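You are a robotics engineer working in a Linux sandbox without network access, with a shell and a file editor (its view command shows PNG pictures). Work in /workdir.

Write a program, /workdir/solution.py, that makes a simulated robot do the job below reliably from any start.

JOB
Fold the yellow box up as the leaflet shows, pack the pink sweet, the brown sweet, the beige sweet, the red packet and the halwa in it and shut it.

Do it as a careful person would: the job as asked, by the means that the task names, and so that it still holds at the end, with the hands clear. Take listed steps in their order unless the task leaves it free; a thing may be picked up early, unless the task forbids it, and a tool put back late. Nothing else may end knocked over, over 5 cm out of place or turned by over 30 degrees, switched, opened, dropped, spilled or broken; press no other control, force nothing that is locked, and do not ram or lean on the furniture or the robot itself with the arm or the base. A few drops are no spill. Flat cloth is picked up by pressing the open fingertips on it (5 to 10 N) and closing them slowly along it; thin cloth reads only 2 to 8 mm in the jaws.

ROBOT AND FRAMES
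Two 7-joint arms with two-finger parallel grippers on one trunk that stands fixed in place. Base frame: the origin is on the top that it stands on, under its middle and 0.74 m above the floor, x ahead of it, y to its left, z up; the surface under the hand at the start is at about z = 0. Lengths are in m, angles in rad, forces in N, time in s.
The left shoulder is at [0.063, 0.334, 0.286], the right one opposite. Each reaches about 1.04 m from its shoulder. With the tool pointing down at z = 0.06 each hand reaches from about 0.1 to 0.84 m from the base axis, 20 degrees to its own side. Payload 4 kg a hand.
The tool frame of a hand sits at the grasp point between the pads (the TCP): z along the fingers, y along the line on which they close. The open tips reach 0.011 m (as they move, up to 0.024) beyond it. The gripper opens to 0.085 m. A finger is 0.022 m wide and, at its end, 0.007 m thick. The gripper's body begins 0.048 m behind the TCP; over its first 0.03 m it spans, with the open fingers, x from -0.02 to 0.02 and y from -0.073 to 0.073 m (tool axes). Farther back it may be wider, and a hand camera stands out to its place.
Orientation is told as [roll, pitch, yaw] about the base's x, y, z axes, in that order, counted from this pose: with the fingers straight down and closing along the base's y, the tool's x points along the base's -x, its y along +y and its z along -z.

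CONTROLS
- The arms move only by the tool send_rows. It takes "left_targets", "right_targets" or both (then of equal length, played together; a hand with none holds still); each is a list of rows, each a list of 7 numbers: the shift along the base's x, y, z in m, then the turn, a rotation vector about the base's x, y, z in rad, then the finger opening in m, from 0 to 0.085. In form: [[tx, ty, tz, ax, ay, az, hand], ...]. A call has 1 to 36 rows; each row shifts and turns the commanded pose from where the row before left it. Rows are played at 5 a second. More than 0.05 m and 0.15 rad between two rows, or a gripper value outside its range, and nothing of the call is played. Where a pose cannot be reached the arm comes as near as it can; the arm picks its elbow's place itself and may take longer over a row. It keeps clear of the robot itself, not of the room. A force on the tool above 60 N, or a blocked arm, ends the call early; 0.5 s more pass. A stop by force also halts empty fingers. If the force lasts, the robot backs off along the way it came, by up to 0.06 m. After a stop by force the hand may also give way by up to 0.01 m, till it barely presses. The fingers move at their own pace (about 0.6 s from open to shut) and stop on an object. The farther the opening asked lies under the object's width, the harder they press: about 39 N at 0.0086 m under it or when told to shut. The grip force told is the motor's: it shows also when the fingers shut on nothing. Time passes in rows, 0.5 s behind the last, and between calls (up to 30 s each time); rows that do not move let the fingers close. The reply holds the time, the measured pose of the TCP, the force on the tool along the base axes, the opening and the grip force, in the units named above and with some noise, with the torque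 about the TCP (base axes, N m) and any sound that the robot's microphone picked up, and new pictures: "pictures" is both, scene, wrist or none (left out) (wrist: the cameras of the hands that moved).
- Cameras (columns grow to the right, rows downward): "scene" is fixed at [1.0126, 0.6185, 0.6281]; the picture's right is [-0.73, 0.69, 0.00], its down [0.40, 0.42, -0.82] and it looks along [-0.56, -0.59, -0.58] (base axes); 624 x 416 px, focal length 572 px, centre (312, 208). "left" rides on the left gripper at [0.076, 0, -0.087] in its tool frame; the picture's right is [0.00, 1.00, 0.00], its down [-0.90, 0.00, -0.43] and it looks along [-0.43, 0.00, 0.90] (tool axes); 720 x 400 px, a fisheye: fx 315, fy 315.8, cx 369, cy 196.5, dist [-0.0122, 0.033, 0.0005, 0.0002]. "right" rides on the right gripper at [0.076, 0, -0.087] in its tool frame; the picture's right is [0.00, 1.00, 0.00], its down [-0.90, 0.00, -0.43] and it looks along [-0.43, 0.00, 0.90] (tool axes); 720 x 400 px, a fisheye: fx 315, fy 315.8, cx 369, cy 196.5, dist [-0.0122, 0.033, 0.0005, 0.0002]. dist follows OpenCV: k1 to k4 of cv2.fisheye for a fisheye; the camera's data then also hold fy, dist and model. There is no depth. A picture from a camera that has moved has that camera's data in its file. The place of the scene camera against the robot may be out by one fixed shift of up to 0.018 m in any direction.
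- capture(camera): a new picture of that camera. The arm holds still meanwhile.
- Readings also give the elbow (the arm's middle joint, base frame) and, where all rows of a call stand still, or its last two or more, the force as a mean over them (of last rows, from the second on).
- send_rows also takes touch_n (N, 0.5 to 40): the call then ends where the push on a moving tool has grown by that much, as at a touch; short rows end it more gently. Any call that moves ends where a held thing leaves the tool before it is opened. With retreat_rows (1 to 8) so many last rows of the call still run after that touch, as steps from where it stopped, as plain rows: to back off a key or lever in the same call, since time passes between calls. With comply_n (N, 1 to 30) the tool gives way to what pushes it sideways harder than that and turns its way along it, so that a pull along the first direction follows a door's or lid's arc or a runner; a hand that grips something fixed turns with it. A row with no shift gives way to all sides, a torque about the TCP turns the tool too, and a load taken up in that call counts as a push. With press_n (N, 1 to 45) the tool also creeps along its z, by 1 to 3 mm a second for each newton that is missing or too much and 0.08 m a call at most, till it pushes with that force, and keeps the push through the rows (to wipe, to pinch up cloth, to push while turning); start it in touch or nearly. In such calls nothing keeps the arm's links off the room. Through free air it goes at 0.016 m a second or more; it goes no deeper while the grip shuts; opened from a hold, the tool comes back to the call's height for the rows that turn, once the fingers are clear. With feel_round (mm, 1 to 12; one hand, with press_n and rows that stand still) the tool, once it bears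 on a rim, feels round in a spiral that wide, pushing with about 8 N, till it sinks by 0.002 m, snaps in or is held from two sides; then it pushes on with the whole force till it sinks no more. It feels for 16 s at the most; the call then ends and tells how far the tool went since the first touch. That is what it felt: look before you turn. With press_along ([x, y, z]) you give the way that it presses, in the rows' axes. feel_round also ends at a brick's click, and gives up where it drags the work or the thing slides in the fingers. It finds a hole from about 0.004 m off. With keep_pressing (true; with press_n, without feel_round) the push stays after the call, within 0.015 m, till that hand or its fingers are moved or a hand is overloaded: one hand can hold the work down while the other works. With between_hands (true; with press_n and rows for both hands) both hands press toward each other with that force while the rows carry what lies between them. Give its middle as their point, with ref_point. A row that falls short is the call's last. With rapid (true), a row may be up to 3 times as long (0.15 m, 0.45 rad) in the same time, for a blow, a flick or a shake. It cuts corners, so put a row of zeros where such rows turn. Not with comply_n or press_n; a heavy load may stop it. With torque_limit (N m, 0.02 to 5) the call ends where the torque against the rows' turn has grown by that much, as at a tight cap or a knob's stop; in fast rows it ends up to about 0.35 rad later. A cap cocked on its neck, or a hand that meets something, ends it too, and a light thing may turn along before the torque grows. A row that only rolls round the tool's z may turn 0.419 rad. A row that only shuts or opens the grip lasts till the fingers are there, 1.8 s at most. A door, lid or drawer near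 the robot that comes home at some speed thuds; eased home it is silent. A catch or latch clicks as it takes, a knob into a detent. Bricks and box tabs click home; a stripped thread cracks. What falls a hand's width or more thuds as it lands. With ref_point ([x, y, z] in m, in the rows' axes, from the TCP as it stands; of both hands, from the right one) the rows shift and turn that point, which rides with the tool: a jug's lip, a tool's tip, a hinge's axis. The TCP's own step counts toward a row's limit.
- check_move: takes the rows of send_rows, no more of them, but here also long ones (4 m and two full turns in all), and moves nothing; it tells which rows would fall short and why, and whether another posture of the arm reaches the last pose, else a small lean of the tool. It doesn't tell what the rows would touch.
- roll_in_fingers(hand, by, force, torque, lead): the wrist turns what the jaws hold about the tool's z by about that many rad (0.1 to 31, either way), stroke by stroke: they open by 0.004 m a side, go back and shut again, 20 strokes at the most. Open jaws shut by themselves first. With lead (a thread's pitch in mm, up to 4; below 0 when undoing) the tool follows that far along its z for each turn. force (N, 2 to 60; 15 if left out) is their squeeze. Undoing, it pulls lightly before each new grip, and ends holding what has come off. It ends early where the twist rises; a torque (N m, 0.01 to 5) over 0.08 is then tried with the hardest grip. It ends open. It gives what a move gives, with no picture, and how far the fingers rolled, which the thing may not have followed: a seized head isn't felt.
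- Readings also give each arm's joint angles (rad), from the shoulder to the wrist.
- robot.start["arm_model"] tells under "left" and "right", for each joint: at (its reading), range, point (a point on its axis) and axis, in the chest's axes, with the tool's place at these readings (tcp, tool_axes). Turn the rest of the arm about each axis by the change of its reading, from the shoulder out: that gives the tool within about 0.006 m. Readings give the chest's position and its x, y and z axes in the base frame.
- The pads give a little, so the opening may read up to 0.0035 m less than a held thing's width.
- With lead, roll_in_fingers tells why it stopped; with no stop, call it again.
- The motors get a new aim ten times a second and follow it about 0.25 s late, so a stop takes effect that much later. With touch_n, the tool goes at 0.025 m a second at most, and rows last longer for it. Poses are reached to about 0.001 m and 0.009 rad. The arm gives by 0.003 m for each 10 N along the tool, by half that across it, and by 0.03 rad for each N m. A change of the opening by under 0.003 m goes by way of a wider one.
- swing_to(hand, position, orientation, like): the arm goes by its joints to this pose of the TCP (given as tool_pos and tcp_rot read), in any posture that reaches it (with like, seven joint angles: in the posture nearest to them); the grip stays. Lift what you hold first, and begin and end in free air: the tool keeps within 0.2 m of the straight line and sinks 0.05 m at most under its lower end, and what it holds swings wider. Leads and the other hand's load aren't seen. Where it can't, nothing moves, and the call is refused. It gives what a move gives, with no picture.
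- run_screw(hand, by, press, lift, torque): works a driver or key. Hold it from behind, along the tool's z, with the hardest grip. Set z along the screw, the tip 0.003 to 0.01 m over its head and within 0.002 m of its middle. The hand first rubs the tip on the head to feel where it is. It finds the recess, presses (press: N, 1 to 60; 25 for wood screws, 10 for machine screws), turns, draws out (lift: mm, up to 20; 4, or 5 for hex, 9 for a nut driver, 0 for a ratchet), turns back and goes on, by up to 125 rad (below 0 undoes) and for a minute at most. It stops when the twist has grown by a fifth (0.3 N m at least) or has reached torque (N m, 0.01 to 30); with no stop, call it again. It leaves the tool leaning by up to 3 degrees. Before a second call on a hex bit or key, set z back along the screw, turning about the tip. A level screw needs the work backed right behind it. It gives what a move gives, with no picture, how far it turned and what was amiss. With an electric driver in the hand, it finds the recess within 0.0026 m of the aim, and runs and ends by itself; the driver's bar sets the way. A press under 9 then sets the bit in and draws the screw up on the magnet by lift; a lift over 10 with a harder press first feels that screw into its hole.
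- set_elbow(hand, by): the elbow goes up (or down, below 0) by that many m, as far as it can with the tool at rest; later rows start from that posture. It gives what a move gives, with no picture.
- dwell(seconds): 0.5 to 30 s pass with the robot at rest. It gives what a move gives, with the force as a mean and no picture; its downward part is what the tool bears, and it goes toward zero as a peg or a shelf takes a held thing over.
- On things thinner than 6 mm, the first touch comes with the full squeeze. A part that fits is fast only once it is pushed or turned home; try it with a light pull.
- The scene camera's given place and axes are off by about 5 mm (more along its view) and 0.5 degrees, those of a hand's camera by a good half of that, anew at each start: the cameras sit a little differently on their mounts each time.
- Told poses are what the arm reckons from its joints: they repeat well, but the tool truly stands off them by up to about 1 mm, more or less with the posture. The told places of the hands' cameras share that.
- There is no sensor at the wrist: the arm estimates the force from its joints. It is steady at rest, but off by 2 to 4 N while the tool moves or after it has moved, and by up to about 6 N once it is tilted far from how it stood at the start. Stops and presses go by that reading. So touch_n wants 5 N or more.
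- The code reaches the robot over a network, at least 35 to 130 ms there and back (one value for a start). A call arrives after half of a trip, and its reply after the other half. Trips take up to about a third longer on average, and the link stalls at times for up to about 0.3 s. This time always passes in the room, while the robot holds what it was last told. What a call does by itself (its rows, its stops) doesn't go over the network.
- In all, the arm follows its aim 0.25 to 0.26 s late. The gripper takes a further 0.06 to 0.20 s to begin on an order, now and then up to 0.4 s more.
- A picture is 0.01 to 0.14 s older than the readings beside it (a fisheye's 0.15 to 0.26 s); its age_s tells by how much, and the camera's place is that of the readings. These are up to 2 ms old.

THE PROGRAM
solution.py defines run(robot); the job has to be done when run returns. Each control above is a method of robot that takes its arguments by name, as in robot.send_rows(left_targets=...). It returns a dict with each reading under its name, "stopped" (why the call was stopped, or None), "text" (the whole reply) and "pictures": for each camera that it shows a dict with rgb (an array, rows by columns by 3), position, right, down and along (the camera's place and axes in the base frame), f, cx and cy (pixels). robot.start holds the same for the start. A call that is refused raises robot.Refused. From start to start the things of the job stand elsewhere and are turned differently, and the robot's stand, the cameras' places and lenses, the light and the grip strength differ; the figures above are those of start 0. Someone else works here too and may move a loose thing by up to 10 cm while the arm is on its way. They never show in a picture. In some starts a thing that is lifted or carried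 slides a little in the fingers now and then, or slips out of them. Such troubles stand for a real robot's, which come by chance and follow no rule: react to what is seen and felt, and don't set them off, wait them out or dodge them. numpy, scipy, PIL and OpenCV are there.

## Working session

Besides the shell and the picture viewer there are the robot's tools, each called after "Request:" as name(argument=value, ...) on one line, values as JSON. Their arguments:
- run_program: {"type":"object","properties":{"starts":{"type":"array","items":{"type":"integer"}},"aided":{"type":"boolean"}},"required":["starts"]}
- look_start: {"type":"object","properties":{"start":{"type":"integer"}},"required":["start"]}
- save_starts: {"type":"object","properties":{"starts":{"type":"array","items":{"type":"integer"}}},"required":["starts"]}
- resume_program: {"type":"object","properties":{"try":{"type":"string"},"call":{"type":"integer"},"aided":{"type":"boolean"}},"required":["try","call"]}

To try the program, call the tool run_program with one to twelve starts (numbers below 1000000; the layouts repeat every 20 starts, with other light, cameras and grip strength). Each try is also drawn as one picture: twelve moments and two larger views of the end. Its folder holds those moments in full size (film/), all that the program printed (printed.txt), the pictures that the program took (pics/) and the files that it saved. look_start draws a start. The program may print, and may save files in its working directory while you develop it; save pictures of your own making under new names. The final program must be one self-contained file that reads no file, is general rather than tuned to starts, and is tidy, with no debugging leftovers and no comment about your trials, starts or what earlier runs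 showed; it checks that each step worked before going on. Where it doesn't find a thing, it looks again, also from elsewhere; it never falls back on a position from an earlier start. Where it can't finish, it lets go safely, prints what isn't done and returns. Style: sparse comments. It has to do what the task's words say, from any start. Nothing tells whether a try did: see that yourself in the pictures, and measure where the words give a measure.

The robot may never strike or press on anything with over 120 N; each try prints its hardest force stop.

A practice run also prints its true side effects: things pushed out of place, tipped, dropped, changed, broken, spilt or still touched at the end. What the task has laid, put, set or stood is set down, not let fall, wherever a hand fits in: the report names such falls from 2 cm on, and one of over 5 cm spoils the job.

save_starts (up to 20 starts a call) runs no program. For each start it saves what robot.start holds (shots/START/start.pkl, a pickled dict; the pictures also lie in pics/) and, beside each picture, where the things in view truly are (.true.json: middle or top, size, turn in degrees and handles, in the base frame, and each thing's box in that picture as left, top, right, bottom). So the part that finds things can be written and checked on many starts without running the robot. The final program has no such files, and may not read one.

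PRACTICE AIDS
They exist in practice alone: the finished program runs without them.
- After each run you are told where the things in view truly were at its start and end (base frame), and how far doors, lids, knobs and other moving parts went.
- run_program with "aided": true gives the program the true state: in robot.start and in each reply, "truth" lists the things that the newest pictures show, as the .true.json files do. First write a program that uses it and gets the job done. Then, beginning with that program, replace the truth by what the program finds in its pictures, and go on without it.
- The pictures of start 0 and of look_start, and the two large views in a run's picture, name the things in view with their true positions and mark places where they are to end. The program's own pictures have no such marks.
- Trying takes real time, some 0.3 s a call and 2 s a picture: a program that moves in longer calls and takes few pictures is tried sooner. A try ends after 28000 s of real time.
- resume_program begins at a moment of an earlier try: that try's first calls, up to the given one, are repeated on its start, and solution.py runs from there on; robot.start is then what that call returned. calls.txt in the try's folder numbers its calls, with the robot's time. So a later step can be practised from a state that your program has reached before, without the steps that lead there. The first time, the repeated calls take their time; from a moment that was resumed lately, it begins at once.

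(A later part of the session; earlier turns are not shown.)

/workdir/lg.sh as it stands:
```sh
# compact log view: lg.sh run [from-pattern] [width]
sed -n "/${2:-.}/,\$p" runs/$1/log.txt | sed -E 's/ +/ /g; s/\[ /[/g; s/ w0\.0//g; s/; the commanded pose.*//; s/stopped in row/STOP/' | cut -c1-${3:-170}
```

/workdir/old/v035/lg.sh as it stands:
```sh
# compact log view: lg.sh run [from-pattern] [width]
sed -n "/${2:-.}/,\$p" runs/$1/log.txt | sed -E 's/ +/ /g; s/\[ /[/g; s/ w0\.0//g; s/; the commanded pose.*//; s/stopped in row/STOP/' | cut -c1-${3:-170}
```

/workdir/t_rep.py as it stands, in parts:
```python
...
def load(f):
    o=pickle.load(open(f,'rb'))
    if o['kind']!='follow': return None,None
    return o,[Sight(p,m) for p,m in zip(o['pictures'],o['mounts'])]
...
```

Request:
run_program(starts=[50,51,52,54,55,56,58,59,40,47], aided=true)

```text
start 50: the program ran to its end; ended at 628 s after 317 calls; force stops 0; side effects: none; picture: runs/041_start50/film.png
truly, at the start (base frame, m): yellow box middle [0.576, -0.124, 0.002], turned -167.0 degrees; sweet middle [0.374, 0.31, 0.014], turned -25.0 degrees; yellow box inside top [0.577, -0.125, 0.003], turned -167.0 degrees; sweet middle [0.459, 0.269, 0.014], turned -25.0 degrees; sweet middle [0.545, 0.229, 0.013], turned -25.0 degrees; red packet middle [0.467, 0.175, 0.014], turned -25.0 degrees; halwa middle [0.377, 0.218, 0.015], turned -115.0 degrees; sweet box leaflet middle [0.276, -0.16, 0.133], turned 94.0 degrees; yellow box right front ear middle [0.435, -0.046, 0.002], turned to -0.0 degrees (shut 90.0, open 0.0); yellow box right side middle [0.459, -0.151, 0.002], turned to 0.0 degrees (shut 90.0, open 0.0); yellow box front wall middle [0.553, -0.021, 0.002],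 turned to -0.0 degrees (shut 90.0, open 0.0); yellow box wall top middle [0.547, 0.006, 0.002], turned to -0.0 degrees (shut 90.0, open 0.0); yellow box inner wall middle [0.541, 0.032, 0.002], turned to 0.0 degrees (shut 90.0, open 0.0); yellow box right back ear middle [0.482, -0.253, 0.002], turned to 0.0 degrees (shut 90.0, open 0.0); yellow box back wall middle [0.6, -0.227, 0.002], turned to -0.0 degrees (shut 90.0, open 0.0); sweet tray middle [0.439, 0.232, 0.005], turned -115.0 degrees
truly, at the end (base frame, m): yellow box inside top [0.575, -0.045, 0.003], turned -180.0 degrees; yellow box wall top middle [0.574, 0.035, 0.05], turned to 80.4 degrees (shut 90.0, open 0.0); yellow box front wall middle [0.574, 0.039, 0.026], turned to 89.5 degrees (shut 90.0, open 0.0); yellow box inner wall middle [0.574, 0.032, 0.027], turned to 98.7 degrees (shut 90.0, open 0.0); yellow box lid flap middle [0.574, 0.028, 0.027], turned to 87.8 degrees (shut 90.0, open 0.0); yellow box lid middle [0.575, -0.049, 0.048], turned to 92.2 degrees (shut 90.0, open 0.0); yellow box back wall middle [0.575, -0.125, 0.026], turned to 88.7 degrees (shut 90.0, open 0.0); yellow box left back ear middle [0.645, -0.121, 0.026], turned to 89.5 degrees (shut 90.0, open 0.0); yellow box right side middle [0.478, -0.043, 0.026], turned to 89.3 degrees (shut 90.0, open 0.0); yellow box left lid wing middle [0.664, -0.046, 0.03], turned to 98.5 degrees (shut 90.0, open 0.0); yellow box left side middle [0.671, -0.043, 0.026], turned to 89.3 degrees (shut 90.0, open 0.0); sweet tray middle [0.439, 0.232, 0.005], turned -115.0 degrees; sweet box leaflet middle [0.276, -0.16, 0.133], turned 94.0 degrees
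truly, parts that move: yellow box right front ear turns from 90 (shut) to 0 (open) degrees: -0 at the start, -62.6 to 146.8 on the way, 89.6 at the end; yellow box right side turns from 90 (shut) to 0 (open) degrees: 0 at the start, 0 to 155.9 on the way, 89.3 at the end; yellow box front wall turns from 90 (shut) to 0 (open) degrees: -0 at the start, -0.3 to 90.7 on the way, 89.5 at the end; yellow box wall top turns from 90 (shut) to 0 (open) degrees: -0 at the start, -0 to 85.7 on the way, 80.4 at the end; yellow box inner wall turns from 90 (shut) to 0 (open) degrees: 0 at the start, -0.2 to 143.4 on the way, 98.7 at the end; yellow box right back ear turns from 90 (shut) to 0 (open) degrees: 0 at the start, -62.6 to 144.5 on the way, 89.5 at the end; yellow box back wall turns from 90 (shut) to 0 (open) degrees: -0 at the start, -0.2 to 90.5 on the way, 88.7 at the end; yellow box right lid wing turns from 90 (shut) to 0 (open) degrees: 0 at the start, 0 to 165 on the way, 96.5 at the end
The box is folded, packed and shut.

start 51: the program ran to its end; ended at 633 s after 311 calls; force stops 0; side effects: none; picture: runs/041_start51/film.png
truly, at the start (base frame, m): yellow box middle [0.6, 0.009, 0.002], turned 149.0 degrees; sweet middle [0.296, 0.451, 0.014], turned -13.0 degrees; yellow box inside top [0.599, 0.007, 0.003], turned 149.0 degrees; sweet middle [0.389, 0.429, 0.014], turned -13.0 degrees; sweet middle [0.481, 0.408, 0.013], turned -13.0 degrees; red packet middle [0.416, 0.339, 0.014], turned -13.0 degrees; halwa middle [0.318, 0.361, 0.015], turned -103.0 degrees; sweet box leaflet middle [0.263, -0.007, 0.133], turned 78.0 degrees; yellow box right back ear middle [0.442, -0.018, 0.002], turned to 0.0 degrees (shut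 90.0, open 0.0); yellow box right side middle [0.497, 0.072, 0.002], turned to 0.0 degrees (shut 90.0, open 0.0); yellow box right lid wing middle [0.396, -0.112, 0.002], turned to 0.0 degrees (shut 90.0, open 0.0); yellow box back wall middle [0.545, -0.082, 0.002], turned to -0.0 degrees (shut 90.0, open 0.0); yellow box right front ear middle [0.553, 0.163, 0.002], turned to -0.0 degrees (shut 90.0, open 0.0); yellow box lid middle [0.492, -0.167, 0.002], turned to 0.0 degrees (shut 90.0, open 0.0); sweet tray middle [0.376, 0.389, 0.005], turned -103.0 degrees; yellow box front wall middle [0.655, 0.099, 0.002], turned to -0.0 degrees (shut 90.0, open 0.0)
truly, at the end (base frame, m): yellow box inside top [0.579, -0.036, 0.003], turned -179.0 degrees; yellow box wall top middle [0.578, 0.044, 0.05], turned to 79.9 degrees (shut 90.0, open 0.0); yellow box front wall middle [0.578, 0.047, 0.026], turned to 89.5 degrees (shut 90.0, open 0.0); yellow box inner wall middle [0.578, 0.04, 0.027], turned to 99.1 degrees (shut 90.0, open 0.0); yellow box lid flap middle [0.578, 0.036, 0.026], turned to 85.8 degrees (shut 90.0, open 0.0); yellow box lid middle [0.579, -0.042, 0.048], turned to 93.9 degrees (shut 90.0, open 0.0); yellow box back wall middle [0.58, -0.117, 0.026], turned to 87.5 degrees (shut 90.0, open 0.0); yellow box right side middle [0.482, -0.036, 0.026], turned to 89.5 degrees (shut 90.0, open 0.0); yellow box left lid wing middle [0.669, -0.038, 0.029], turned to 97.5 degrees (shut 90.0, open 0.0); yellow box left side middle [0.676, -0.033, 0.026], turned to 89.5 degrees (shut 90.0, open 0.0); sweet box leaflet middle [0.263, -0.007, 0.133], turned 78.0 degrees; sweet tray middle [0.376, 0.389, 0.005], turned -103.0 degrees
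truly, parts that move: yellow box right back ear turns from 90 (shut) to 0 (open) degrees: 0 at the start, -63.9 to 144 on the way, 89.5 at the end; yellow box right side turns from 90 (shut) to 0 (open) degrees: 0 at the start, 0 to 156.4 on the way, 89.5 at the end; yellow box right lid wing turns from 90 (shut) to 0 (open) degrees: 0 at the start, 0 to 160 on the way, 93.1 at the end; yellow box back wall turns from 90 (shut) to 0 (open) degrees: -0 at the start, -0.3 to 90.5 on the way, 87.5 at the end; yellow box right front ear turns from 90 (shut) to 0 (open) degrees: -0 at the start, -64 to 148.4 on the way, 89.6 at the end; yellow box lid turns from 90 (shut) to 0 (open) degrees: 0 at the start, -0.2 to 93.9 on the way, 93.9 at the end; yellow box front wall turns from 90 (shut) to 0 (open) degrees: -0 at the start, -0.3 to 90.9 on the way, 89.5 at the end; yellow box left lid wing turns from 90 (shut) to 0 (open) degrees: 0 at the start, 0 to 167.3 on the way, 97.5 at the end
The box is folded, packed and shut.

start 52: the program ran to its end; ended at 615 s after 337 calls; force stops 0; side effects: none; picture: runs/041_start52/film.png
truly, at the start (base frame, m): yellow box middle [0.612, 0.002, 0.002], turned -171.0 degrees; sweet middle [0.49, 0.262, 0.014], turned 130.0 degrees; yellow box inside top [0.612, 0.001, 0.003], turned -171.0 degrees; sweet middle [0.43, 0.335, 0.014], turned 130.0 degrees; sweet middle [0.369, 0.409, 0.013], turned 130.0 degrees; red packet middle [0.463, 0.424, 0.014], turned 130.0 degrees; halwa middle [0.527, 0.347, 0.015], turned 40.0 degrees; sweet box leaflet middle [0.25, -0.098, 0.133], turned 98.0 degrees; yellow box right side middle [0.493, -0.016, 0.002], turned to 0.0 degrees (shut 90.0, open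 0.0); yellow box right front ear middle [0.476, 0.09, 0.002], turned to -0.0 degrees (shut 90.0, open 0.0); yellow box right back ear middle [0.509, -0.12, 0.002], turned to 0.0 degrees (shut 90.0, open 0.0); sweet tray middle [0.464, 0.36, 0.005], turned 40.0 degrees; yellow box front wall middle [0.596, 0.107, 0.002], turned to -0.0 degrees (shut 90.0, open 0.0); yellow box wall top middle [0.592, 0.134, 0.002], turned to -0.0 degrees (shut 90.0, open 0.0); yellow box right lid wing middle [0.534, -0.221, 0.002], turned to 0.0 degrees (shut 90.0, open 0.0); yellow box back wall middle [0.628, -0.102, 0.002], turned to -0.0 degrees (shut 90.0, open 0.0)
truly, at the end (base frame, m): yellow box middle [0.576, -0.051, 0.002], turned 180.0 degrees; sweet middle [0.63, -0.084, 0.013], turned -91.0 degrees; sweet middle [0.43, 0.335, 0.014], turned 130.0 degrees; sweet middle [0.369, 0.409, 0.013], turned 130.0 degrees; red packet middle [0.463, 0.424, 0.014], turned 130.0 degrees; halwa middle [0.527, 0.347, 0.015], turned 40.0 degrees; yellow box lid flap middle [0.575, -0.135, 0.2], turned to 57.0 degrees (shut 90.0, open 0.0); yellow box lid middle [0.575, -0.158, 0.115], turned to 44.7 degrees (shut 90.0, open 0.0); yellow box right lid wing middle [0.485, -0.138, 0.116], turned to 96.0 degrees (shut 90.0, open 0.0); yellow box left lid wing middle [0.664, -0.14, 0.116], turned to 98.1 degrees (shut 90.0, open 0.0); yellow box back wall middle [0.575, -0.148, 0.02], turned to 49.7 degrees (shut 90.0, open 0.0); sweet tray middle [0.464, 0.36, 0.005], turned 40.0 degrees; yellow box left back ear middle [0.645, -0.132, 0.026], turned to 85.9 degrees (shut 90.0, open 0.0); yellow box right side middle [0.478, -0.05, 0.026], turned to 88.7 degrees (shut 90.0, open 0.0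); yellow box left side middle [0.673, -0.052, 0.026], turned to 88.7 degrees (shut 90.0, open 0.0); yellow box wall top middle [0.576, 0.028, 0.05], turned to 77.3 degrees (shut 90.0, open 0.0)
truly, parts that move: yellow box right side turns from 90 (shut) to 0 (open) degrees: 0 at the start, 0 to 156.7 on the way, 88.7 at the end; yellow box right front ear turns from 90 (shut) to 0 (open) degrees: -0 at the start, -65 to 147.1 on the way, 89.6 at the end; yellow box right back ear turns from 90 (shut) to 0 (open) degrees: 0 at the start, -65 to 140.3 on the way, 85.9 at the end; yellow box front wall turns from 90 (shut) to 0 (open) degrees: -0 at the start, -0.3 to 90.6 on the way, 89.6 at the end; yellow box wall top turns from 90 (shut) to 0 (open) degrees: -0 at the start, -0 to 82.3 on the way, 77.3 at the end; yellow box right lid wing turns from 90 (shut) to 0 (open) degrees: 0 at the start, 0 to 163.4 on the way, 96 at the end; yellow box back wall turns from 90 (shut) to 0 (open) degrees: -0 at the start, -0.4 to 90.4 on the way, 49.7 at the end; yellow box lid turns from 90 (shut) to 0 (open) degrees: 0 at the start, -0.2 to 82.1 on the way, 44.7 at the end
Stopped: the brown sweet cannot be put in the box. Not done: packing, shutting the lid

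start 54: the program ran to its end; ended at 635 s after 307 calls; force stops 0; side effects: none; picture: runs/041_start54/film.png
truly, at the start (base frame, m): yellow box middle [0.546, 0.046, 0.002], turned 168.0 degrees; sweet middle [0.539, 0.415, 0.014], turned 173.0 degrees; yellow box inside top [0.545, 0.045, 0.003], turned 168.0 degrees; sweet middle [0.445, 0.428, 0.014], turned 173.0 degrees; sweet middle [0.351, 0.44, 0.013], turned 173.0 degrees; red packet middle [0.409, 0.515, 0.014], turned 173.0 degrees; halwa middle [0.508, 0.502, 0.015], turned 83.0 degrees; sweet box leaflet middle [0.196, -0.029, 0.133], turned 80.0 degrees; yellow box right back ear middle [0.406, -0.032, 0.002], turned to 0.0 degrees (shut 90.0, open 0.0); yellow box right side middle [0.427, 0.071, 0.002], turned to 0.0 degrees (shut 90.0, open 0.0); sweet tray middle [0.453, 0.469, 0.005], turned 83.0 degrees; yellow box right lid wing middle [0.395, -0.136, 0.002], turned to 0.0 degrees (shut 90.0, open 0.0); yellow box back wall middle [0.524, -0.057, 0.002], turned to -0.0 degrees (shut 90.0, open 0.0); yellow box right front ear middle [0.449, 0.176, 0.002], turned to -0.0 degrees (shut 90.0, open 0.0); yellow box lid middle [0.504, -0.155, 0.002], turned to 0.0 degrees (shut 90.0, open 0.0); yellow box front wall middle [0.567, 0.15, 0.002], turned to -0.0 degrees (shut 90.0, open 0.0)
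truly, at the end (base frame, m): yellow box inside top [0.576, -0.045, 0.003], turned -179.0 degrees; yellow box wall top middle [0.575, 0.035, 0.05], turned to 77.5 degrees (shut 90.0, open 0.0); yellow box front wall middle [0.575, 0.038, 0.026], turned to 89.6 degrees (shut 90.0, open 0.0); yellow box inner wall middle [0.575, 0.031, 0.027], turned to 101.5 degrees (shut 90.0, open 0.0); yellow box lid flap middle [0.575, 0.028, 0.027], turned to 88.1 degrees (shut 90.0, open 0.0); yellow box back wall middle [0.577, -0.125, 0.026], turned to 89.1 degrees (shut 90.0, open 0.0); yellow box lid middle [0.576, -0.049, 0.048], turned to 91.9 degrees (shut 90.0, open 0.0); yellow box left back ear middle [0.647, -0.121, 0.026], turned to 89.5 degrees (shut 90.0, open 0.0); yellow box right side middle [0.479, -0.045, 0.026], turned to 89.3 degrees (shut 90.0, open 0.0); yellow box left lid wing middle [0.665, -0.045, 0.03], turned to 99.6 degrees (shut 90.0, open 0.0); yellow box left side middle [0.673, -0.042, 0.026], turned to 89.3 degrees (shut 90.0, open 0.0); sweet box leaflet middle [0.196, -0.029, 0.133], turned 80.0 degrees
truly, parts that move: yellow box right back ear turns from 90 (shut) to 0 (open) degrees: 0 at the start, -66.3 to 142.5 on the way, 89.5 at the end; yellow box right side turns from 90 (shut) to 0 (open) degrees: 0 at the start, 0 to 157.1 on the way, 89.3 at the end; yellow box right lid wing turns from 90 (shut) to 0 (open) degrees: 0 at the start, 0 to 166 on the way, 97.4 at the end; yellow box back wall turns from 90 (shut) to 0 (open) degrees: -0 at the start, -0.1 to 90.5 on the way, 89.1 at the end; yellow box right front ear turns from 90 (shut) to 0 (open) degrees: -0 at the start, -66.3 to 147.5 on the way, 89.6 at the end; yellow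 box lid turns from 90 (shut) to 0 (open) degrees: 0 at the start, -0.1 to 91.9 on the way, 91.9 at the end; yellow box front wall turns from 90 (shut) to 0 (open) degrees: -0 at the start, -0.3 to 91.2 on the way, 89.6 at the end; yellow box lid flap turns from 90 (shut) to 0 (open) degrees: 0 at the start, 0 to 102.4 on the way, 88.1 at the end
The box is folded, packed and shut.

start 55: the program ran to its end; ended at 620 s after 297 calls; force stops 0; side effects: none; picture: runs/041_start55/film.png
truly, at the start (base frame, m): yellow box middle [0.582, -0.095, 0.002], turned -164.0 degrees; sweet middle [0.449, 0.192, 0.014], turned 82.0 degrees; yellow box inside top [0.583, -0.097, 0.003], turned -164.0 degrees; sweet middle [0.462, 0.286, 0.014], turned 82.0 degrees; sweet middle [0.476, 0.38, 0.013], turned 82.0 degrees; red packet middle [0.55, 0.321, 0.014], turned 82.0 degrees; halwa middle [0.536, 0.222, 0.015], turned -8.0 degrees; yellow box right front ear middle [0.436, -0.026, 0.002], turned to -0.0 degrees (shut 90.0, open 0.0); yellow box right side middle [0.466, -0.129, 0.002], turned to 0.0 degrees (shut 90.0, open 0.0); sweet tray middle [0.503, 0.277, 0.005], turned -8.0 degrees; yellow box front wall middle [0.552, 0.007, 0.002], turned to -0.0 degrees (shut 90.0, open 0.0); yellow box wall top middle [0.545, 0.033, 0.002], turned to -0.0 degrees (shut 90.0, open 0.0); sweet box leaflet middle [0.275, -0.198, 0.133], turned 88.0 degrees; yellow box inner wall middle [0.537, 0.059, 0.002], turned to 0.0 degrees (shut 90.0, open 0.0); yellow box right back ear middle [0.496, -0.23, 0.002], turned to 0.0 degrees (shut 90.0, open 0.0); yellow box back wall middle [0.612, -0.196, 0.002], turned to -0.0 degrees (shut 90.0, open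 0.0)
truly, at the end (base frame, m): yellow box inside top [0.573, -0.044, 0.003], turned 180.0 degrees; yellow box wall top middle [0.573, 0.036, 0.05], turned to 79.2 degrees (shut 90.0, open 0.0); yellow box front wall middle [0.573, 0.039, 0.026], turned to 89.5 degrees (shut 90.0, open 0.0); yellow box inner wall middle [0.573, 0.032, 0.027], turned to 99.8 degrees (shut 90.0, open 0.0); yellow box lid flap middle [0.573, 0.028, 0.026], turned to 85.8 degrees (shut 90.0, open 0.0); yellow box back wall middle [0.573, -0.125, 0.026], turned to 87.5 degrees (shut 90.0, open 0.0); yellow box lid middle [0.573, -0.05, 0.048], turned to 93.9 degrees (shut 90.0, open 0.0); yellow box left back ear middle [0.643, -0.121, 0.026], turned to 89.5 degrees (shut 90.0, open 0.0); yellow box right side middle [0.476, -0.042, 0.026], turned to 89.4 degrees (shut 90.0, open 0.0); yellow box left side middle [0.67, -0.043, 0.026], turned to 89.4 degrees (shut 90.0, open 0.0); sweet tray middle [0.503, 0.277, 0.005], turned -8.0 degrees; sweet box leaflet middle [0.275, -0.198, 0.133], turned 88.0 degrees
truly, parts that move: yellow box right front ear turns from 90 (shut) to 0 (open) degrees: -0 at the start, -65.5 to 143.9 on the way, 89.6 at the end; yellow box right side turns from 90 (shut) to 0 (open) degrees: 0 at the start, 0 to 156.8 on the way, 89.4 at the end; yellow box front wall turns from 90 (shut) to 0 (open) degrees: -0 at the start, -0.3 to 90.6 on the way, 89.5 at the end; yellow box wall top turns from 90 (shut) to 0 (open) degrees: -0 at the start, -0 to 84.2 on the way, 79.2 at the end; yellow box inner wall turns from 90 (shut) to 0 (open) degrees: 0 at the start, -0.5 to 146.3 on the way, 99.8 at the end; yellow box right back ear turns from 90 (shut) to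 0 (open) degrees: 0 at the start, -65.4 to 141.2 on the way, 89.5 at the end; yellow box back wall turns from 90 (shut) to 0 (open) degrees: -0 at the start, -0.1 to 89.7 on the way, 87.5 at the end; yellow box right lid wing turns from 90 (shut) to 0 (open) degrees: 0 at the start, 0 to 163.4 on the way, 94.5 at the end
The box is folded, packed and shut.

start 56: the program ran to its end; ended at 649 s after 312 calls; force stops 0; side effects: none; picture: runs/041_start56/film.png
truly, at the start (base frame, m): yellow box middle [0.567, -0.145, 0.002], turned -153.0 degrees; sweet middle [0.357, 0.188, 0.014], turned 91.0 degrees; yellow box inside top [0.568, -0.147, 0.003], turned -153.0 degrees; sweet middle [0.355, 0.283, 0.014], turned 91.0 degrees; sweet middle [0.352, 0.378, 0.013], turned 91.0 degrees; red packet middle [0.436, 0.331, 0.014], turned 91.0 degrees; halwa middle [0.438, 0.231, 0.015], turned 1.0 degrees; sweet box leaflet middle [0.274, -0.142, 0.133], turned 99.0 degrees; sweet tray middle [0.397, 0.281, 0.005], turned 1.0 degrees; yellow box right front ear middle [0.411, -0.103, 0.002], turned to -0.0 degrees (shut 90.0, open 0.0); yellow box inner wall middle [0.496, -0.002, 0.002], turned to -0.0 degrees (shut 90.0, open 0.0); yellow box wall top middle [0.508, -0.026, 0.002], turned to -0.0 degrees (shut 90.0, open 0.0); yellow box front wall middle [0.52, -0.051, 0.002], turned to -0.0 degrees (shut 90.0, open 0.0); yellow box right side middle [0.459, -0.199, 0.002], turned to 0.0 degrees (shut 90.0, open 0.0); yellow box left front ear middle [0.627, 0.005, 0.002], turned to -0.0 degrees (shut 90.0, open 0.0); yellow box right back ear middle [0.507, -0.293, 0.002], turned to 0.0 degrees (shut 90.0, open 0.0)
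truly, at the end (base frame, m): yellow box inside top [0.577, -0.048, 0.003], turned -179.0 degrees; yellow box wall top middle [0.575, 0.033, 0.05], turned to 80.3 degrees (shut 90.0, open 0.0); yellow box front wall middle [0.575, 0.036, 0.026], turned to 89.5 degrees (shut 90.0, open 0.0); yellow box inner wall middle [0.575, 0.029, 0.027], turned to 98.7 degrees (shut 90.0, open 0.0); yellow box lid flap middle [0.575, 0.024, 0.026], turned to 86.3 degrees (shut 90.0, open 0.0); yellow box lid middle [0.577, -0.053, 0.048], turned to 93.5 degrees (shut 90.0, open 0.0); yellow box back wall middle [0.578, -0.128, 0.026], turned to 87.9 degrees (shut 90.0, open 0.0); yellow box right side middle [0.48, -0.048, 0.026], turned to 89.4 degrees (shut 90.0, open 0.0); yellow box left lid wing middle [0.665, -0.048, 0.029], turned to 99.9 degrees (shut 90.0, open 0.0); yellow box left side middle [0.673, -0.044, 0.026], turned to 89.4 degrees (shut 90.0, open 0.0); sweet tray middle [0.397, 0.281, 0.005], turned 1.0 degrees; sweet box leaflet middle [0.274, -0.142, 0.133], turned 99.0 degrees
truly, parts that move: yellow box right front ear turns from 90 (shut) to 0 (open) degrees: -0 at the start, -61.3 to 146.1 on the way, 89.6 at the end; yellow box inner wall turns from 90 (shut) to 0 (open) degrees: -0 at the start, -0.5 to 143.8 on the way, 98.7 at the end; yellow box wall top turns from 90 (shut) to 0 (open) degrees: -0 at the start, -0 to 85.8 on the way, 80.3 at the end; yellow box front wall turns from 90 (shut) to 0 (open) degrees: -0 at the start, -0.3 to 90.6 on the way, 89.5 at the end; yellow box right side turns from 90 (shut) to 0 (open) degrees: 0 at the start, 0 to 155.5 on the way, 89.4 at the end; yellow box left front ear turns from 90 (shut) to 0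 (open) degrees: -0 at the start, -68.2 to 145.3 on the way, 89.6 at the end; yellow box right back ear turns from 90 (shut) to 0 (open) degrees: 0 at the start, -61.3 to 143.7 on the way, 89.4 at the end; yellow box back wall turns from 90 (shut) to 0 (open) degrees: -0 at the start, -0.1 to 90.5 on the way, 87.9 at the end
The box is folded, packed and shut.

start 58: the program ran to its end; ended at 197 s after 80 calls; force stops 0; side effects: none; picture: runs/041_start58/film.png
truly, at the start (base frame, m): yellow box middle [0.568, -0.037, 0.002], turned -157.0 degrees; sweet middle [0.434, 0.412, 0.014], turned -60.0 degrees; yellow box inside top [0.568, -0.038, 0.003], turned -157.0 degrees; sweet middle [0.482, 0.33, 0.014], turned -60.0 degrees; sweet middle [0.53, 0.248, 0.013], turned -60.0 degrees; red packet middle [0.435, 0.248, 0.014], turned -60.0 degrees; halwa middle [0.384, 0.334, 0.015], turned -150.0 degrees; yellow box right front ear middle [0.414, 0.014, 0.002], turned to -0.0 degrees (shut 90.0, open 0.0); sweet box leaflet middle [0.284, -0.15, 0.133], turned 98.0 degrees; yellow box inner wall middle [0.504, 0.11, 0.002], turned to -0.0 degrees (shut 90.0, open 0.0); yellow box wall top middle [0.515, 0.085, 0.002], turned to -0.0 degrees (shut 90.0, open 0.0); yellow box right side middle [0.457, -0.084, 0.002], turned to 0.0 degrees (shut 90.0, open 0.0); yellow box front wall middle [0.526, 0.06, 0.002], turned to -0.0 degrees (shut 90.0, open 0.0); yellow box right back ear middle [0.498, -0.181, 0.002], turned to 0.0 degrees (shut 90.0, open 0.0); sweet tray middle [0.444, 0.311, 0.005], turned -150.0 degrees; yellow box left front ear middle [0.636, 0.109, 0.002], turned to -0.0 degrees (shut 90.0, open 0.0)
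truly, at the end (base frame, m): yellow box middle [0.582, -0.156, 0.002], turned 180.0 degrees; sweet middle [0.434, 0.412, 0.014], turned -60.0 degrees; yellow box inside top [0.582, -0.158, 0.003], turned 180.0 degrees; sweet middle [0.482, 0.33, 0.014], turned -60.0 degrees; sweet middle [0.53, 0.248, 0.013], turned -60.0 degrees; red packet middle [0.435, 0.248, 0.014], turned -60.0 degrees; halwa middle [0.384, 0.334, 0.015], turned -150.0 degrees; yellow box right back ear middle [0.512, -0.238, 0.025], turned to 81.6 degrees (shut 90.0, open 0.0); yellow box left back ear middle [0.654, -0.238, 0.029], turned to 81.9 degrees (shut 90.0, open 0.0); yellow box right side middle [0.485, -0.156, 0.026], turned to 90.5 degrees (shut 90.0, open 0.0); yellow box right front ear middle [0.514, -0.073, 0.025], turned to 81.3 degrees (shut 90.0, open 0.0); yellow box left front ear middle [0.652, -0.074, 0.029], turned to 81.6 degrees (shut 90.0, open 0.0); yellow box left side middle [0.681, -0.156, 0.026], turned to 82.9 degrees (shut 90.0, open 0.0); yellow box back wall middle [0.582, -0.262, 0.002], turned to 0.0 degrees (shut 90.0, open 0.0); yellow box front wall middle [0.582, -0.05, 0.002], turned to -0.0 degrees (shut 90.0, open 0.0); yellow box wall top middle [0.582, -0.023, 0.002], turned to 0.8 degrees (shut 90.0, open 0.0)
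truly, parts that move: yellow box right front ear turns from 90 (shut) to 0 (open) degrees: -0 at the start, -58.8 to 141.6 on the way, 81.3 at the end; yellow box inner wall turns from 90 (shut) to 0 (open) degrees: -0 at the start, -0 to -0 on the way, -0 at the end; yellow box wall top turns from 90 (shut) to 0 (open) degrees: -0 at the start, -0 to 1 on the way, 0.8 at the end; yellow box right side turns from 90 (shut) to 0 (open) degrees: 0 at the start, 0 to 154.8 on the way, 90.5 at the end; yellow box front wall turns from 90 (shut) to 0 (open) degrees: -0 at the start, -0 to 0.4 on the way, -0 at the end; yellow box right back ear turns from 90 (shut) to 0 (open) degrees: 0 at the start, -58.8 to 141.4 on the way, 81.6 at the end; yellow box left front ear turns from 90 (shut) to 0 (open) degrees: -0 at the start, -69.5 to 142.5 on the way, 81.6 at the end; yellow box right lid wing turns from 90 (shut) to 0 (open) degrees: 0 at the start, 0 to 1.3 on the way, 1.2 at the end
Stopped: the sides lean outward. Not done: turning the ears in, rolling the front wall, sliding the box to the tray, creasing the lid, raising the back wall, turning the flap in, packing, shutting the lid

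start 59: the program ran to its end; ended at 614 s after 297 calls; force stops 0; side effects: none; picture: runs/041_start59/film.png
truly, at the start (base frame, m): yellow box middle [0.608, -0.094, 0.002], turned 174.0 degrees; sweet middle [0.35, 0.197, 0.014], turned 72.0 degrees; yellow box inside top [0.608, -0.095, 0.003], turned 174.0 degrees; sweet middle [0.38, 0.287, 0.014], turned 72.0 degrees; sweet middle [0.41, 0.377, 0.013], turned 72.0 degrees; red packet middle [0.473, 0.306, 0.014], turned 72.0 degrees; halwa middle [0.441, 0.211, 0.015], turned -18.0 degrees; yellow box right front ear middle [0.5, 0.026, 0.002], turned to -0.0 degrees (shut 90.0, open 0.0); yellow box right side middle [0.488, -0.081, 0.002], turned to 0.0 degrees (shut 90.0, open 0.0); yellow box front wall middle [0.62, 0.012, 0.002], turned to -0.0 degrees (shut 90.0, open 0.0); yellow box wall top middle [0.623, 0.039, 0.002], turned to -0.0 degrees (shut 90.0, open 0.0); yellow box right back ear middle [0.477, -0.185, 0.002], turned to 0.0 degrees (shut 90.0, open 0.0); sweet box leaflet middle [0.263, -0.184, 0.133], turned 99.0 degrees; yellow box inner wall middle [0.626, 0.065, 0.002], turned to 0.0 degrees (shut 90.0, open 0.0); yellow box back wall middle [0.597, -0.199, 0.002], turned to -0.0 degrees (shut 90.0, open 0.0); sweet tray middle [0.419, 0.271, 0.005], turned -18.0 degrees
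truly, at the end (base frame, m): yellow box inside top [0.582, -0.046, 0.003], turned -180.0 degrees; yellow box wall top middle [0.581, 0.034, 0.05], turned to 79.7 degrees (shut 90.0, open 0.0); yellow box front wall middle [0.581, 0.037, 0.026], turned to 89.5 degrees (shut 90.0, open 0.0); yellow box inner wall middle [0.581, 0.03, 0.027], turned to 99.3 degrees (shut 90.0, open 0.0); yellow box lid flap middle [0.582, 0.026, 0.026], turned to 85.9 degrees (shut 90.0, open 0.0); yellow box lid middle [0.582, -0.051, 0.048], turned to 93.8 degrees (shut 90.0, open 0.0); yellow box back wall middle [0.582, -0.127, 0.026], turned to 87.5 degrees (shut 90.0, open 0.0); yellow box left back ear middle [0.652, -0.123, 0.026], turned to 89.4 degrees (shut 90.0, open 0.0); yellow box right side middle [0.485, -0.045, 0.026], turned to 89.4 degrees (shut 90.0, open 0.0); yellow box left lid wing middle [0.671, -0.049, 0.029], turned to 98.8 degrees (shut 90.0, open 0.0); yellow box left side middle [0.678, -0.044, 0.026], turned to 89.4 degrees (shut 90.0, open 0.0); sweet tray middle [0.419, 0.271, 0.005], turned -18.0 degrees; sweet box leaflet middle [0.263, -0.184, 0.133], turned 99.0 degrees
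truly, parts that move: yellow box right front ear turns from 90 (shut) to 0 (open) degrees: -0 at the start, -68 to 148.3 on the way, 89.6 at the end; yellow box right side turns from 90 (shut) to 0 (open) degrees: 0 at the start, 0 to 157.6 on the way, 89.4 at the end; yellow box front wall turns from 90 (shut) to 0 (open) degrees: -0 at the start, -0.3 to 91.2 on the way, 89.5 at the end; yellow box wall top turns from 90 (shut) to 0 (open) degrees: -0 at the start, -0 to 85.6 on the way, 79.7 at the end; yellow box right back ear turns from 90 (shut) to 0 (open) degrees: 0 at the start, -68 to 142.1 on the way, 89.4 at the end; yellow box inner wall turns from 90 (shut) to 0 (open) degrees: 0 at the start, -0.6 to 146.1 on the way, 99.3 at the end; yellow box back wall turns from 90 (shut) to 0 (open) degrees: -0 at the start, -0.1 to 90.5 on the way, 87.5 at the end; yellow box right lid wing turns from 90 (shut) to 0 (open) degrees: 0 at the start, 0 to 165.1 on the way, 96.3 at the end
The box is folded, packed and shut.

start 40: the program ran to its end; ended at 613 s after 298 calls; force stops 0; side effects: none; picture: runs/041_start40/film.png
truly, at the start (base frame, m): yellow box middle [0.544, -0.019, 0.002], turned -167.0 degrees; sweet middle [0.582, 0.283, 0.014], turned -177.0 degrees; yellow box inside top [0.544, -0.021, 0.003], turned -167.0 degrees; sweet middle [0.487, 0.277, 0.014], turned -177.0 degrees; sweet middle [0.392, 0.272, 0.013], turned -177.0 degrees; red packet middle [0.436, 0.356, 0.014], turned -177.0 degrees; halwa middle [0.535, 0.362, 0.015], turned 93.0 degrees; yellow box right side middle [0.426, -0.046, 0.002], turned to 0.0 degrees (shut 90.0, open 0.0); yellow box right back ear middle [0.45, -0.148, 0.002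], turned to 0.0 degrees (shut 90.0, open 0.0); yellow box right front ear middle [0.403, 0.059, 0.002], turned to -0.0 degrees (shut 90.0, open 0.0); yellow box back wall middle [0.567, -0.122, 0.002], turned to -0.0 degrees (shut 90.0, open 0.0); sweet box leaflet middle [0.224, -0.055, 0.133], turned 93.0 degrees; yellow box front wall middle [0.521, 0.084, 0.002], turned to -0.0 degrees (shut 90.0, open 0.0); yellow box wall top middle [0.515, 0.111, 0.002], turned to -0.0 degrees (shut 90.0, open 0.0); yellow box inner wall middle [0.509, 0.137, 0.002], turned to 0.0 degrees (shut 90.0, open 0.0); sweet tray middle [0.488, 0.319, 0.005], turned 93.0 degrees
truly, at the end (base frame, m): yellow box middle [0.579, -0.048, 0.002], turned -179.0 degrees; yellow box inside top [0.579, -0.049, 0.003], turned -179.0 degrees; yellow box wall top middle [0.578, 0.031, 0.05], turned to 78.5 degrees (shut 90.0, open 0.0); yellow box lid flap middle [0.578, 0.023, 0.029], turned to 86.8 degrees (shut 90.0, open 0.0); yellow box front wall middle [0.578, 0.034, 0.026], turned to 89.5 degrees (shut 90.0, open 0.0); yellow box inner wall middle [0.578, 0.027, 0.027], turned to 100.5 degrees (shut 90.0, open 0.0); yellow box lid middle [0.579, -0.055, 0.049], turned to 92.9 degrees (shut 90.0, open 0.0); yellow box back wall middle [0.58, -0.13, 0.026], turned to 87.4 degrees (shut 90.0, open 0.0); yellow box left back ear middle [0.649, -0.125, 0.026], turned to 89.5 degrees (shut 90.0, open 0.0); yellow box right side middle [0.482, -0.049, 0.026], turned to 89.3 degrees (shut 90.0, open 0.0); yellow box left lid wing middle [0.668, -0.051, 0.031], turned to 99.3 degrees (shut 90.0, open 0.0); yellow box left side middle [0.675, -0.046, 0.026], turned to 89.3 degrees (shut 90.0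, open 0.0); sweet tray middle [0.488, 0.319, 0.005], turned 93.0 degrees; sweet box leaflet middle [0.224, -0.055, 0.133], turned 93.0 degrees
truly, parts that move: yellow box right side turns from 90 (shut) to 0 (open) degrees: 0 at the start, 0 to 156.3 on the way, 89.3 at the end; yellow box right back ear turns from 90 (shut) to 0 (open) degrees: 0 at the start, -63.7 to 143.4 on the way, 89.6 at the end; yellow box right front ear turns from 90 (shut) to 0 (open) degrees: -0 at the start, -63.8 to 143.6 on the way, 89.6 at the end; yellow box back wall turns from 90 (shut) to 0 (open) degrees: -0 at the start, -0.7 to 90.5 on the way, 87.4 at the end; yellow box front wall turns from 90 (shut) to 0 (open) degrees: -0 at the start, -0.3 to 90.8 on the way, 89.5 at the end; yellow box wall top turns from 90 (shut) to 0 (open) degrees: -0 at the start, -0 to 83.9 on the way, 78.5 at the end; yellow box inner wall turns from 90 (shut) to 0 (open) degrees: 0 at the start, -0.3 to 142.8 on the way, 100.5 at the end; yellow box right lid wing turns from 90 (shut) to 0 (open) degrees: 0 at the start, 0 to 164.9 on the way, 96.3 at the end
The box is folded, packed and shut.

start 47: the program ran to its end; ended at 641 s after 310 calls; force stops 0; side effects: none; picture: runs/041_start47/film.png
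truly, at the start (base frame, m): yellow box middle [0.607, -0.142, 0.002], turned -172.0 degrees; sweet middle [0.489, 0.341, 0.014], turned -10.0 degrees; yellow box inside top [0.607, -0.144, 0.003], turned -172.0 degrees; sweet middle [0.582, 0.325, 0.014], turned -10.0 degrees; sweet middle [0.676, 0.308, 0.013], turned -10.0 degrees; red packet middle [0.614, 0.236, 0.014], turned -10.0 degrees; halwa middle [0.516, 0.253, 0.015], turned -100.0 degrees; sweet box leaflet middle [0.27, -0.172, 0.133], turned 101.0 degrees; yellow box right side middle [0.487, -0.158, 0.002], turned to 0.0 degrees (shut 90.0, open 0.0); sweet tray middle [0.572, 0.284, 0.005], turned -100.0 degrees; yellow box right front ear middle [0.473, -0.052, 0.002], turned to -0.0 degrees (shut 90.0, open 0.0); yellow box right back ear middle [0.502, -0.262, 0.002], turned to 0.0 degrees (shut 90.0, open 0.0); yellow box front wall middle [0.593, -0.037, 0.002], turned to -0.0 degrees (shut 90.0, open 0.0); yellow box wall top middle [0.589, -0.01, 0.002], turned to -0.0 degrees (shut 90.0, open 0.0); yellow box inner wall middle [0.586, 0.016, 0.002], turned to -0.0 degrees (shut 90.0, open 0.0); yellow box back wall middle [0.621, -0.247, 0.002], turned to -0.0 degrees (shut 90.0, open 0.0)
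truly, at the end (base frame, m): yellow box inside top [0.579, -0.045, 0.003], turned 180.0 degrees; yellow box wall top middle [0.579, 0.035, 0.05], turned to 78.9 degrees (shut 90.0, open 0.0); yellow box front wall middle [0.579, 0.038, 0.026], turned to 89.5 degrees (shut 90.0, open 0.0); yellow box lid flap middle [0.579, 0.027, 0.028], turned to 87.7 degrees (shut 90.0, open 0.0); yellow box inner wall middle [0.579, 0.031, 0.027], turned to 100.4 degrees (shut 90.0, open 0.0); yellow box lid middle [0.579, -0.05, 0.049], turned to 91.9 degrees (shut 90.0, open 0.0); yellow box back wall middle [0.579, -0.126, 0.026], turned to 88.6 degrees (shut 90.0, open 0.0); yellow box left back ear middle [0.648, -0.122, 0.026], turned to 89.5 degrees (shut 90.0, open 0.0); yellow box right lid wing middle [0.49, -0.046, 0.031], turned to 98.9 degrees (shut 90.0, open 0.0); yellow box right side middle [0.482, -0.043, 0.026], turned to 89.2 degrees (shut 90.0, open 0.0); yellow box left lid wing middle [0.667, -0.047, 0.031], turned to 101.2 degrees (shut 90.0, open 0.0); yellow box left side middle [0.676, -0.044, 0.026], turned to 89.2 degrees (shut 90.0, open 0.0); sweet tray middle [0.572, 0.284, 0.005], turned -100.0 degrees; sweet box leaflet middle [0.27, -0.172, 0.133], turned 101.0 degrees
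truly, parts that move: yellow box right side turns from 90 (shut) to 0 (open) degrees: 0 at the start, 0 to 157.7 on the way, 89.2 at the end; yellow box right front ear turns from 90 (shut) to 0 (open) degrees: -0 at the start, -68.4 to 143 on the way, 89.6 at the end; yellow box right back ear turns from 90 (shut) to 0 (open) degrees: 0 at the start, -68.3 to 146.2 on the way, 89.5 at the end; yellow box front wall turns from 90 (shut) to 0 (open) degrees: -0 at the start, -0.3 to 90.6 on the way, 89.5 at the end; yellow box wall top turns from 90 (shut) to 0 (open) degrees: -0 at the start, -0 to 85.3 on the way, 78.9 at the end; yellow box inner wall turns from 90 (shut) to 0 (open) degrees: -0 at the start, -0.4 to 143.2 on the way, 100.4 at the end; yellow box back wall turns from 90 (shut) to 0 (open) degrees: -0 at the start, -0.2 to 90.5 on the way, 88.6 at the end; yellow box right lid wing turns from 90 (shut) to 0 (open) degrees: 0 at the start, 0 to 168.3 on the way, 98.9 at the end
The box is folded, packed and shut.
```

```bash
cd /workdir && sh lg.sh 041_start52 'spot brown sweet span 0.12' 150 | head -42
```

```text
# spot brown sweet span 0.12 0.80/0.70 at 430 283 4 NOTEXT err -39.8 33.4 -81 true (430 335 14 y130 t0)
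# spot brown sweet span 0.008 0.59/0.52 at 434 330 24 NOTEXT err -6.1 0.1 -1 true (430 335 14 y130 t0)
 512.6 travel l[-142 381 121] e1 F[2 -1 0] w62.8 
# spot brown sweet span 0.12 0.76/0.67 at 487 314 24 NOTEXT err -52.4 -30.3 73 true (430 335 14 y130 t0)
# spot brown sweet span 0.008 0.63/0.56 at 435 328 24 err -8.3 0.6 -1 true (430 335 14 y130 t0)
 514.0 travel l[-142 379 70] e1 F[0 0 -1] w62.8 
# spot brown sweet span 0.04 0.74/0.58 at 424 292 4 NOTEXT err -28.8 32.3 75 true (430 335 14 y130 t0)
# spot brown sweet span 0.008 0.62/0.54 at 439 324 24 NOTEXT err -13.9 0.1 -1 true (430 335 14 y130 t0)
 515.1 grasp l[-137 375 55] e1 F[0 0 0] w62.8 
 516.6 grasp l[-137 376 33] e1 F[0 0 0] w62.8 
 517.8 grasp l[-137 375 32] e0 F[0 1 -1] w38.8 
 grip brown sweet 0.0388 0.0
 519.4 grasp l[-137 375 33] e0 F[0 0 -1] w37.2 
 grip brown sweet 0.0372 0.0
 521.0 let_go l[-137 375 101] e1 F[1 0 -1] w62.4 
 522.2 travel l[-138 376 120] e1 F[-1 0 -1] w47.2 
# spot brown sweet span 0.12 0.78/0.67 at 487 315 24 NOTEXT err -51.7 -30.9 73 true (430 335 14 y130 t0)
# spot brown sweet span 0.008 0.60/0.54 at 435 329 24 err -7.5 -0.1 -1 true (430 335 14 y130 t0)
 523.6 travel l[-141 380 70] e1 F[1 0 0] w47.2 
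# spot brown sweet span 0.04 0.75/0.59 at 424 293 4 NOTEXT err -28.3 31.5 75 true (430 335 14 y130 t0)
# spot brown sweet span 0.008 0.61/0.53 at 438 325 24 NOTEXT err -12.5 0.2 -1 true (430 335 14 y130 t0)
 524.7 grasp l[-138 376 54] e1 F[1 0 -1] w47.2 
 526.2 grasp l[-139 376 32] e1 F[1 0 -2] w47.2 
 527.4 grasp l[-138 376 32] e0 F[1 1 -1] w38.4 
 grip brown sweet 0.0384 0.1
 528.5 grasp l[-138 376 32] e1 F[1 0 -1] w38.4 
 grip brown sweet 0.0384 0.0
 530.1 let_go l[-138 376 100] e0 F[0 -1 -1] w47.2 
 530.8 travel l[-138 376 120] e1 F[0 -1 -2] w47.2 
# spot brown sweet span 0.12 0.78/0.67 at 487 315 24 NOTEXT err -51.7 -30.9 73 true (430 335 14 y130 t0)
# spot brown sweet span 0.008 0.61/0.54 at 435 328 24 err -8.3 0.6 -1 true (430 335 14 y130 t0)
 532.2 travel l[-132 368 69] e1 F[0 0 -1] w47.2 
# spot brown sweet span 0.04 0.70/0.53 at 426 291 4 NOTEXT err -31.4 31.8 73 true (430 335 14 y130 t0)
# spot brown sweet span 0.008 0.60/0.52 at 442 319 24 NOTEXT err -19.7 1.0 -1 true (430 335 14 y130 t0)
 533.3 grasp l[-125 360 54] e0 F[1 0 -1] w47.2 
 535.1 grasp l[-125 359 32] e0 F[0 -1 -2] w47.2 
 536.2 grasp l[-125 359 32] e0 F[0 0 0] w38.4 
 grip brown sweet 0.0384 0.1
 537.4 grasp l[-125 359 32] e0 F[0 0 0] w38.4 
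 grip brown sweet 0.0384 0.0
 538.9 let_go l[-125 359 101] e1 F[0 0 0] w47.2 
 539.8 travel l[-134 370 120] e0 F[1 -1 -1] w47.2 
```

```bash
cd /workdir && sh lg.sh 041_start58 'CAL' 130 | grep -v "follow" | grep -E "^#|nudge|fold_over" | head -50
```

```text
# CAL (584 -154 0) err (0.3 -1.8 -0.6) 
# prised (582 -155 -1 t0) fs=28
 52.3 fold_over r[80 -4 25] e18 F[15 -1 15] 
# over (583 -155 -1 t0) fs=158 ffe=-70 fbe=-69
 60.9 fold_over r[120 -5 74] e3 F[1 0 -1] 
# LOOK6 (583 -156 -1) err (0.9 -0.7 -0.5) fs=93/91 ffe=-35/-36 fbe=-33/-69
# prised (586 -156 0 t0) fs=91 ffe=-36 ns=17
 83.9 fold_over r[-78 -3 24] e11 F[-9 0 21] 
# over (586 -156 0 t0) ns=155 nfe=-59 nbe=-59
 92.8 fold_over r[-124 -2 75] e1 F[0 -1 -1] 
# LOOK7 (586 -156 0) err (0.0 -0.7 -0.4) ns=91/90 nfe=-31/-29 nbe=-30/-59
# ear over (585 -156 0 t0) fbe=-36 ns=84 nfe=-29 nbe=141
# ear over (585 -156 0 t0) fs=84 fbe=142 nbe=82
# LOOK8 (585 -156 0) err (0.0 1.2 -0.3) fs=85/84 fbe=84/82 ns=84/84 nbe=83/82
# ear over (584 -155 0 t0) fbe=82 nfe=141
# ear over (585 -155 0 t0) ffe=142
# LOOK9 (585 -155 0) err (-0.4 -1.2 -0.3) fs=84/83 ffe=81/82 ns=83/83 nfe=81/81
 165.6 nudge_side l[128 48 47] e29 F[1 2 -2] left hand out of reach, approached as far as the arm can: row 9 (row 9: joint 4 at it
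 170.9 nudge_side l[-122 50 75] e1 F[-1 3 -2] 
# LOOK10 (585 -155 0) err (-0.4 -1.2 -0.3) fs=84/83 ns=91/91
 178.0 nudge_side l[128 49 45] e31 F[1 2 -1] left hand out of reach, approached as far as the arm can: row 9 (row 9: joint 4 at it
# LOOK11 (585 -155 0) err (-1.0 -1.3 -0.4) fs=84/83 ns=91/90
 184.1 nudge_side l[129 48 47] e29 F[1 2 -1] left hand out of reach, approached as far as the arm can: row 9 (row 9: joint 4 at it
# LOOK12 (585 -155 0) err (-0.8 -0.5 -0.2) fs=84/83 ns=91/90
 190.4 nudge_side l[127 50 45] e31 F[3 2 -1] left hand out of reach, approached as far as the arm can: row 9 (row 9: joint 4 at it
# LOOK13 (585 -155 0) err (-0.6 -1.7 -0.3) fs=84/83 ns=91/90
```

```bash
cd /workdir && sh lg.sh 041_start52 'spot pink sweet span 0.25' 150 | grep -E "spot|LOOK" | head -14; python3 - <<'EOF'
import glob,pickle,cv2,numpy as np
ims=[]
for f in sorted(glob.glob('/workdir/runs/041_start52/obs*.pkl')):
    o=pickle.load(open(f,'rb'))
    if o['kind']=='item':
        print(f[-10:],o['name'],o['span'])
        ims.append(o['pictures'][0]['rgb'][:,:,::-1])
        if len(ims)>7: break
cv2.imwrite('/workdir/v/a.png',np.vstack([np.hstack([ims[0],ims[5]]),np.hstack([ims[6],ims[7]])]))
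EOF
```

```text
# spot pink sweet span 0.25 0.94/0.65 at 491 262 4 err -0.6 -0.8 1 true (490 262 14 y130 t0)
# spot brown sweet span 0.25 0.96/0.78 at 431 335 4 err -0.6 -0.8 -1 true (430 335 14 y130 t0)
# spot beige sweet span 0.25 0.92/0.71 at 370 408 4 err -1.4 -0.1 1 true (369 409 13 y130 t0)
# spot red packet span 0.25 0.63/0.55 at 460 418 4 NOTEXT err -2.7 6.2 3 true (463 424 14 y130 t0)
# spot halwa span 0.25 0.90/-0.09 at 527 346 4 err -0.6 -0.8 -1 true (527 347 15 y40 t0)
# spot pink sweet span 0.12 0.64/0.38 at 490 263 4 err 0.8 -0.6 1 true (490 262 14 y130 t0)
# spot pink sweet span 0.008 0.64/0.38 at 490 263 4 err 0.8 -0.6 1 true (490 262 14 y130 t0)
# spot pink sweet span 0.04 0.71/0.54 at 490 263 4 NOTEXT err 0.8 -0.6 -1 true (490 262 14 y130 t0)
# spot pink sweet span 0.008 0.71/0.54 at 490 263 4 NOTEXT err 0.8 -0.6 -1 true (490 262 14 y130 t0)
# spot pink sweet span 0.25 0.94/0.65 at 491 260 4 err -0.8 0.7 0 true (491 261 14 y131 t0)
# spot red packet span 0.25 0.66/0.57 at 460 418 4 NOTEXT err -2.7 6.2 3 true (463 424 14 y130 t0)
# spot pink sweet span 0.12 0.67/0.41 at 490 261 4 err 0.7 0.8 0 true (491 261 14 y131 t0)
# spot pink sweet span 0.008 0.67/0.41 at 490 261 4 err 0.7 0.8 0 true (491 261 14 y131 t0)
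# spot pink sweet span 0.04 0.71/0.53 at 490 261 4 NOTEXT err 0.7 0.8 0 true (491 261 14 y131 t0)
obs023.pkl pink sweet 0.25
obs024.pkl pink sweet 0.12
obs025.pkl pink sweet 0.04
obs026.pkl pink sweet 0.25
obs027.pkl pink sweet 0.12
obs028.pkl pink sweet 0.04
obs030.pkl pink sweet 0.025
obs031.pkl pink sweet 0.12
```

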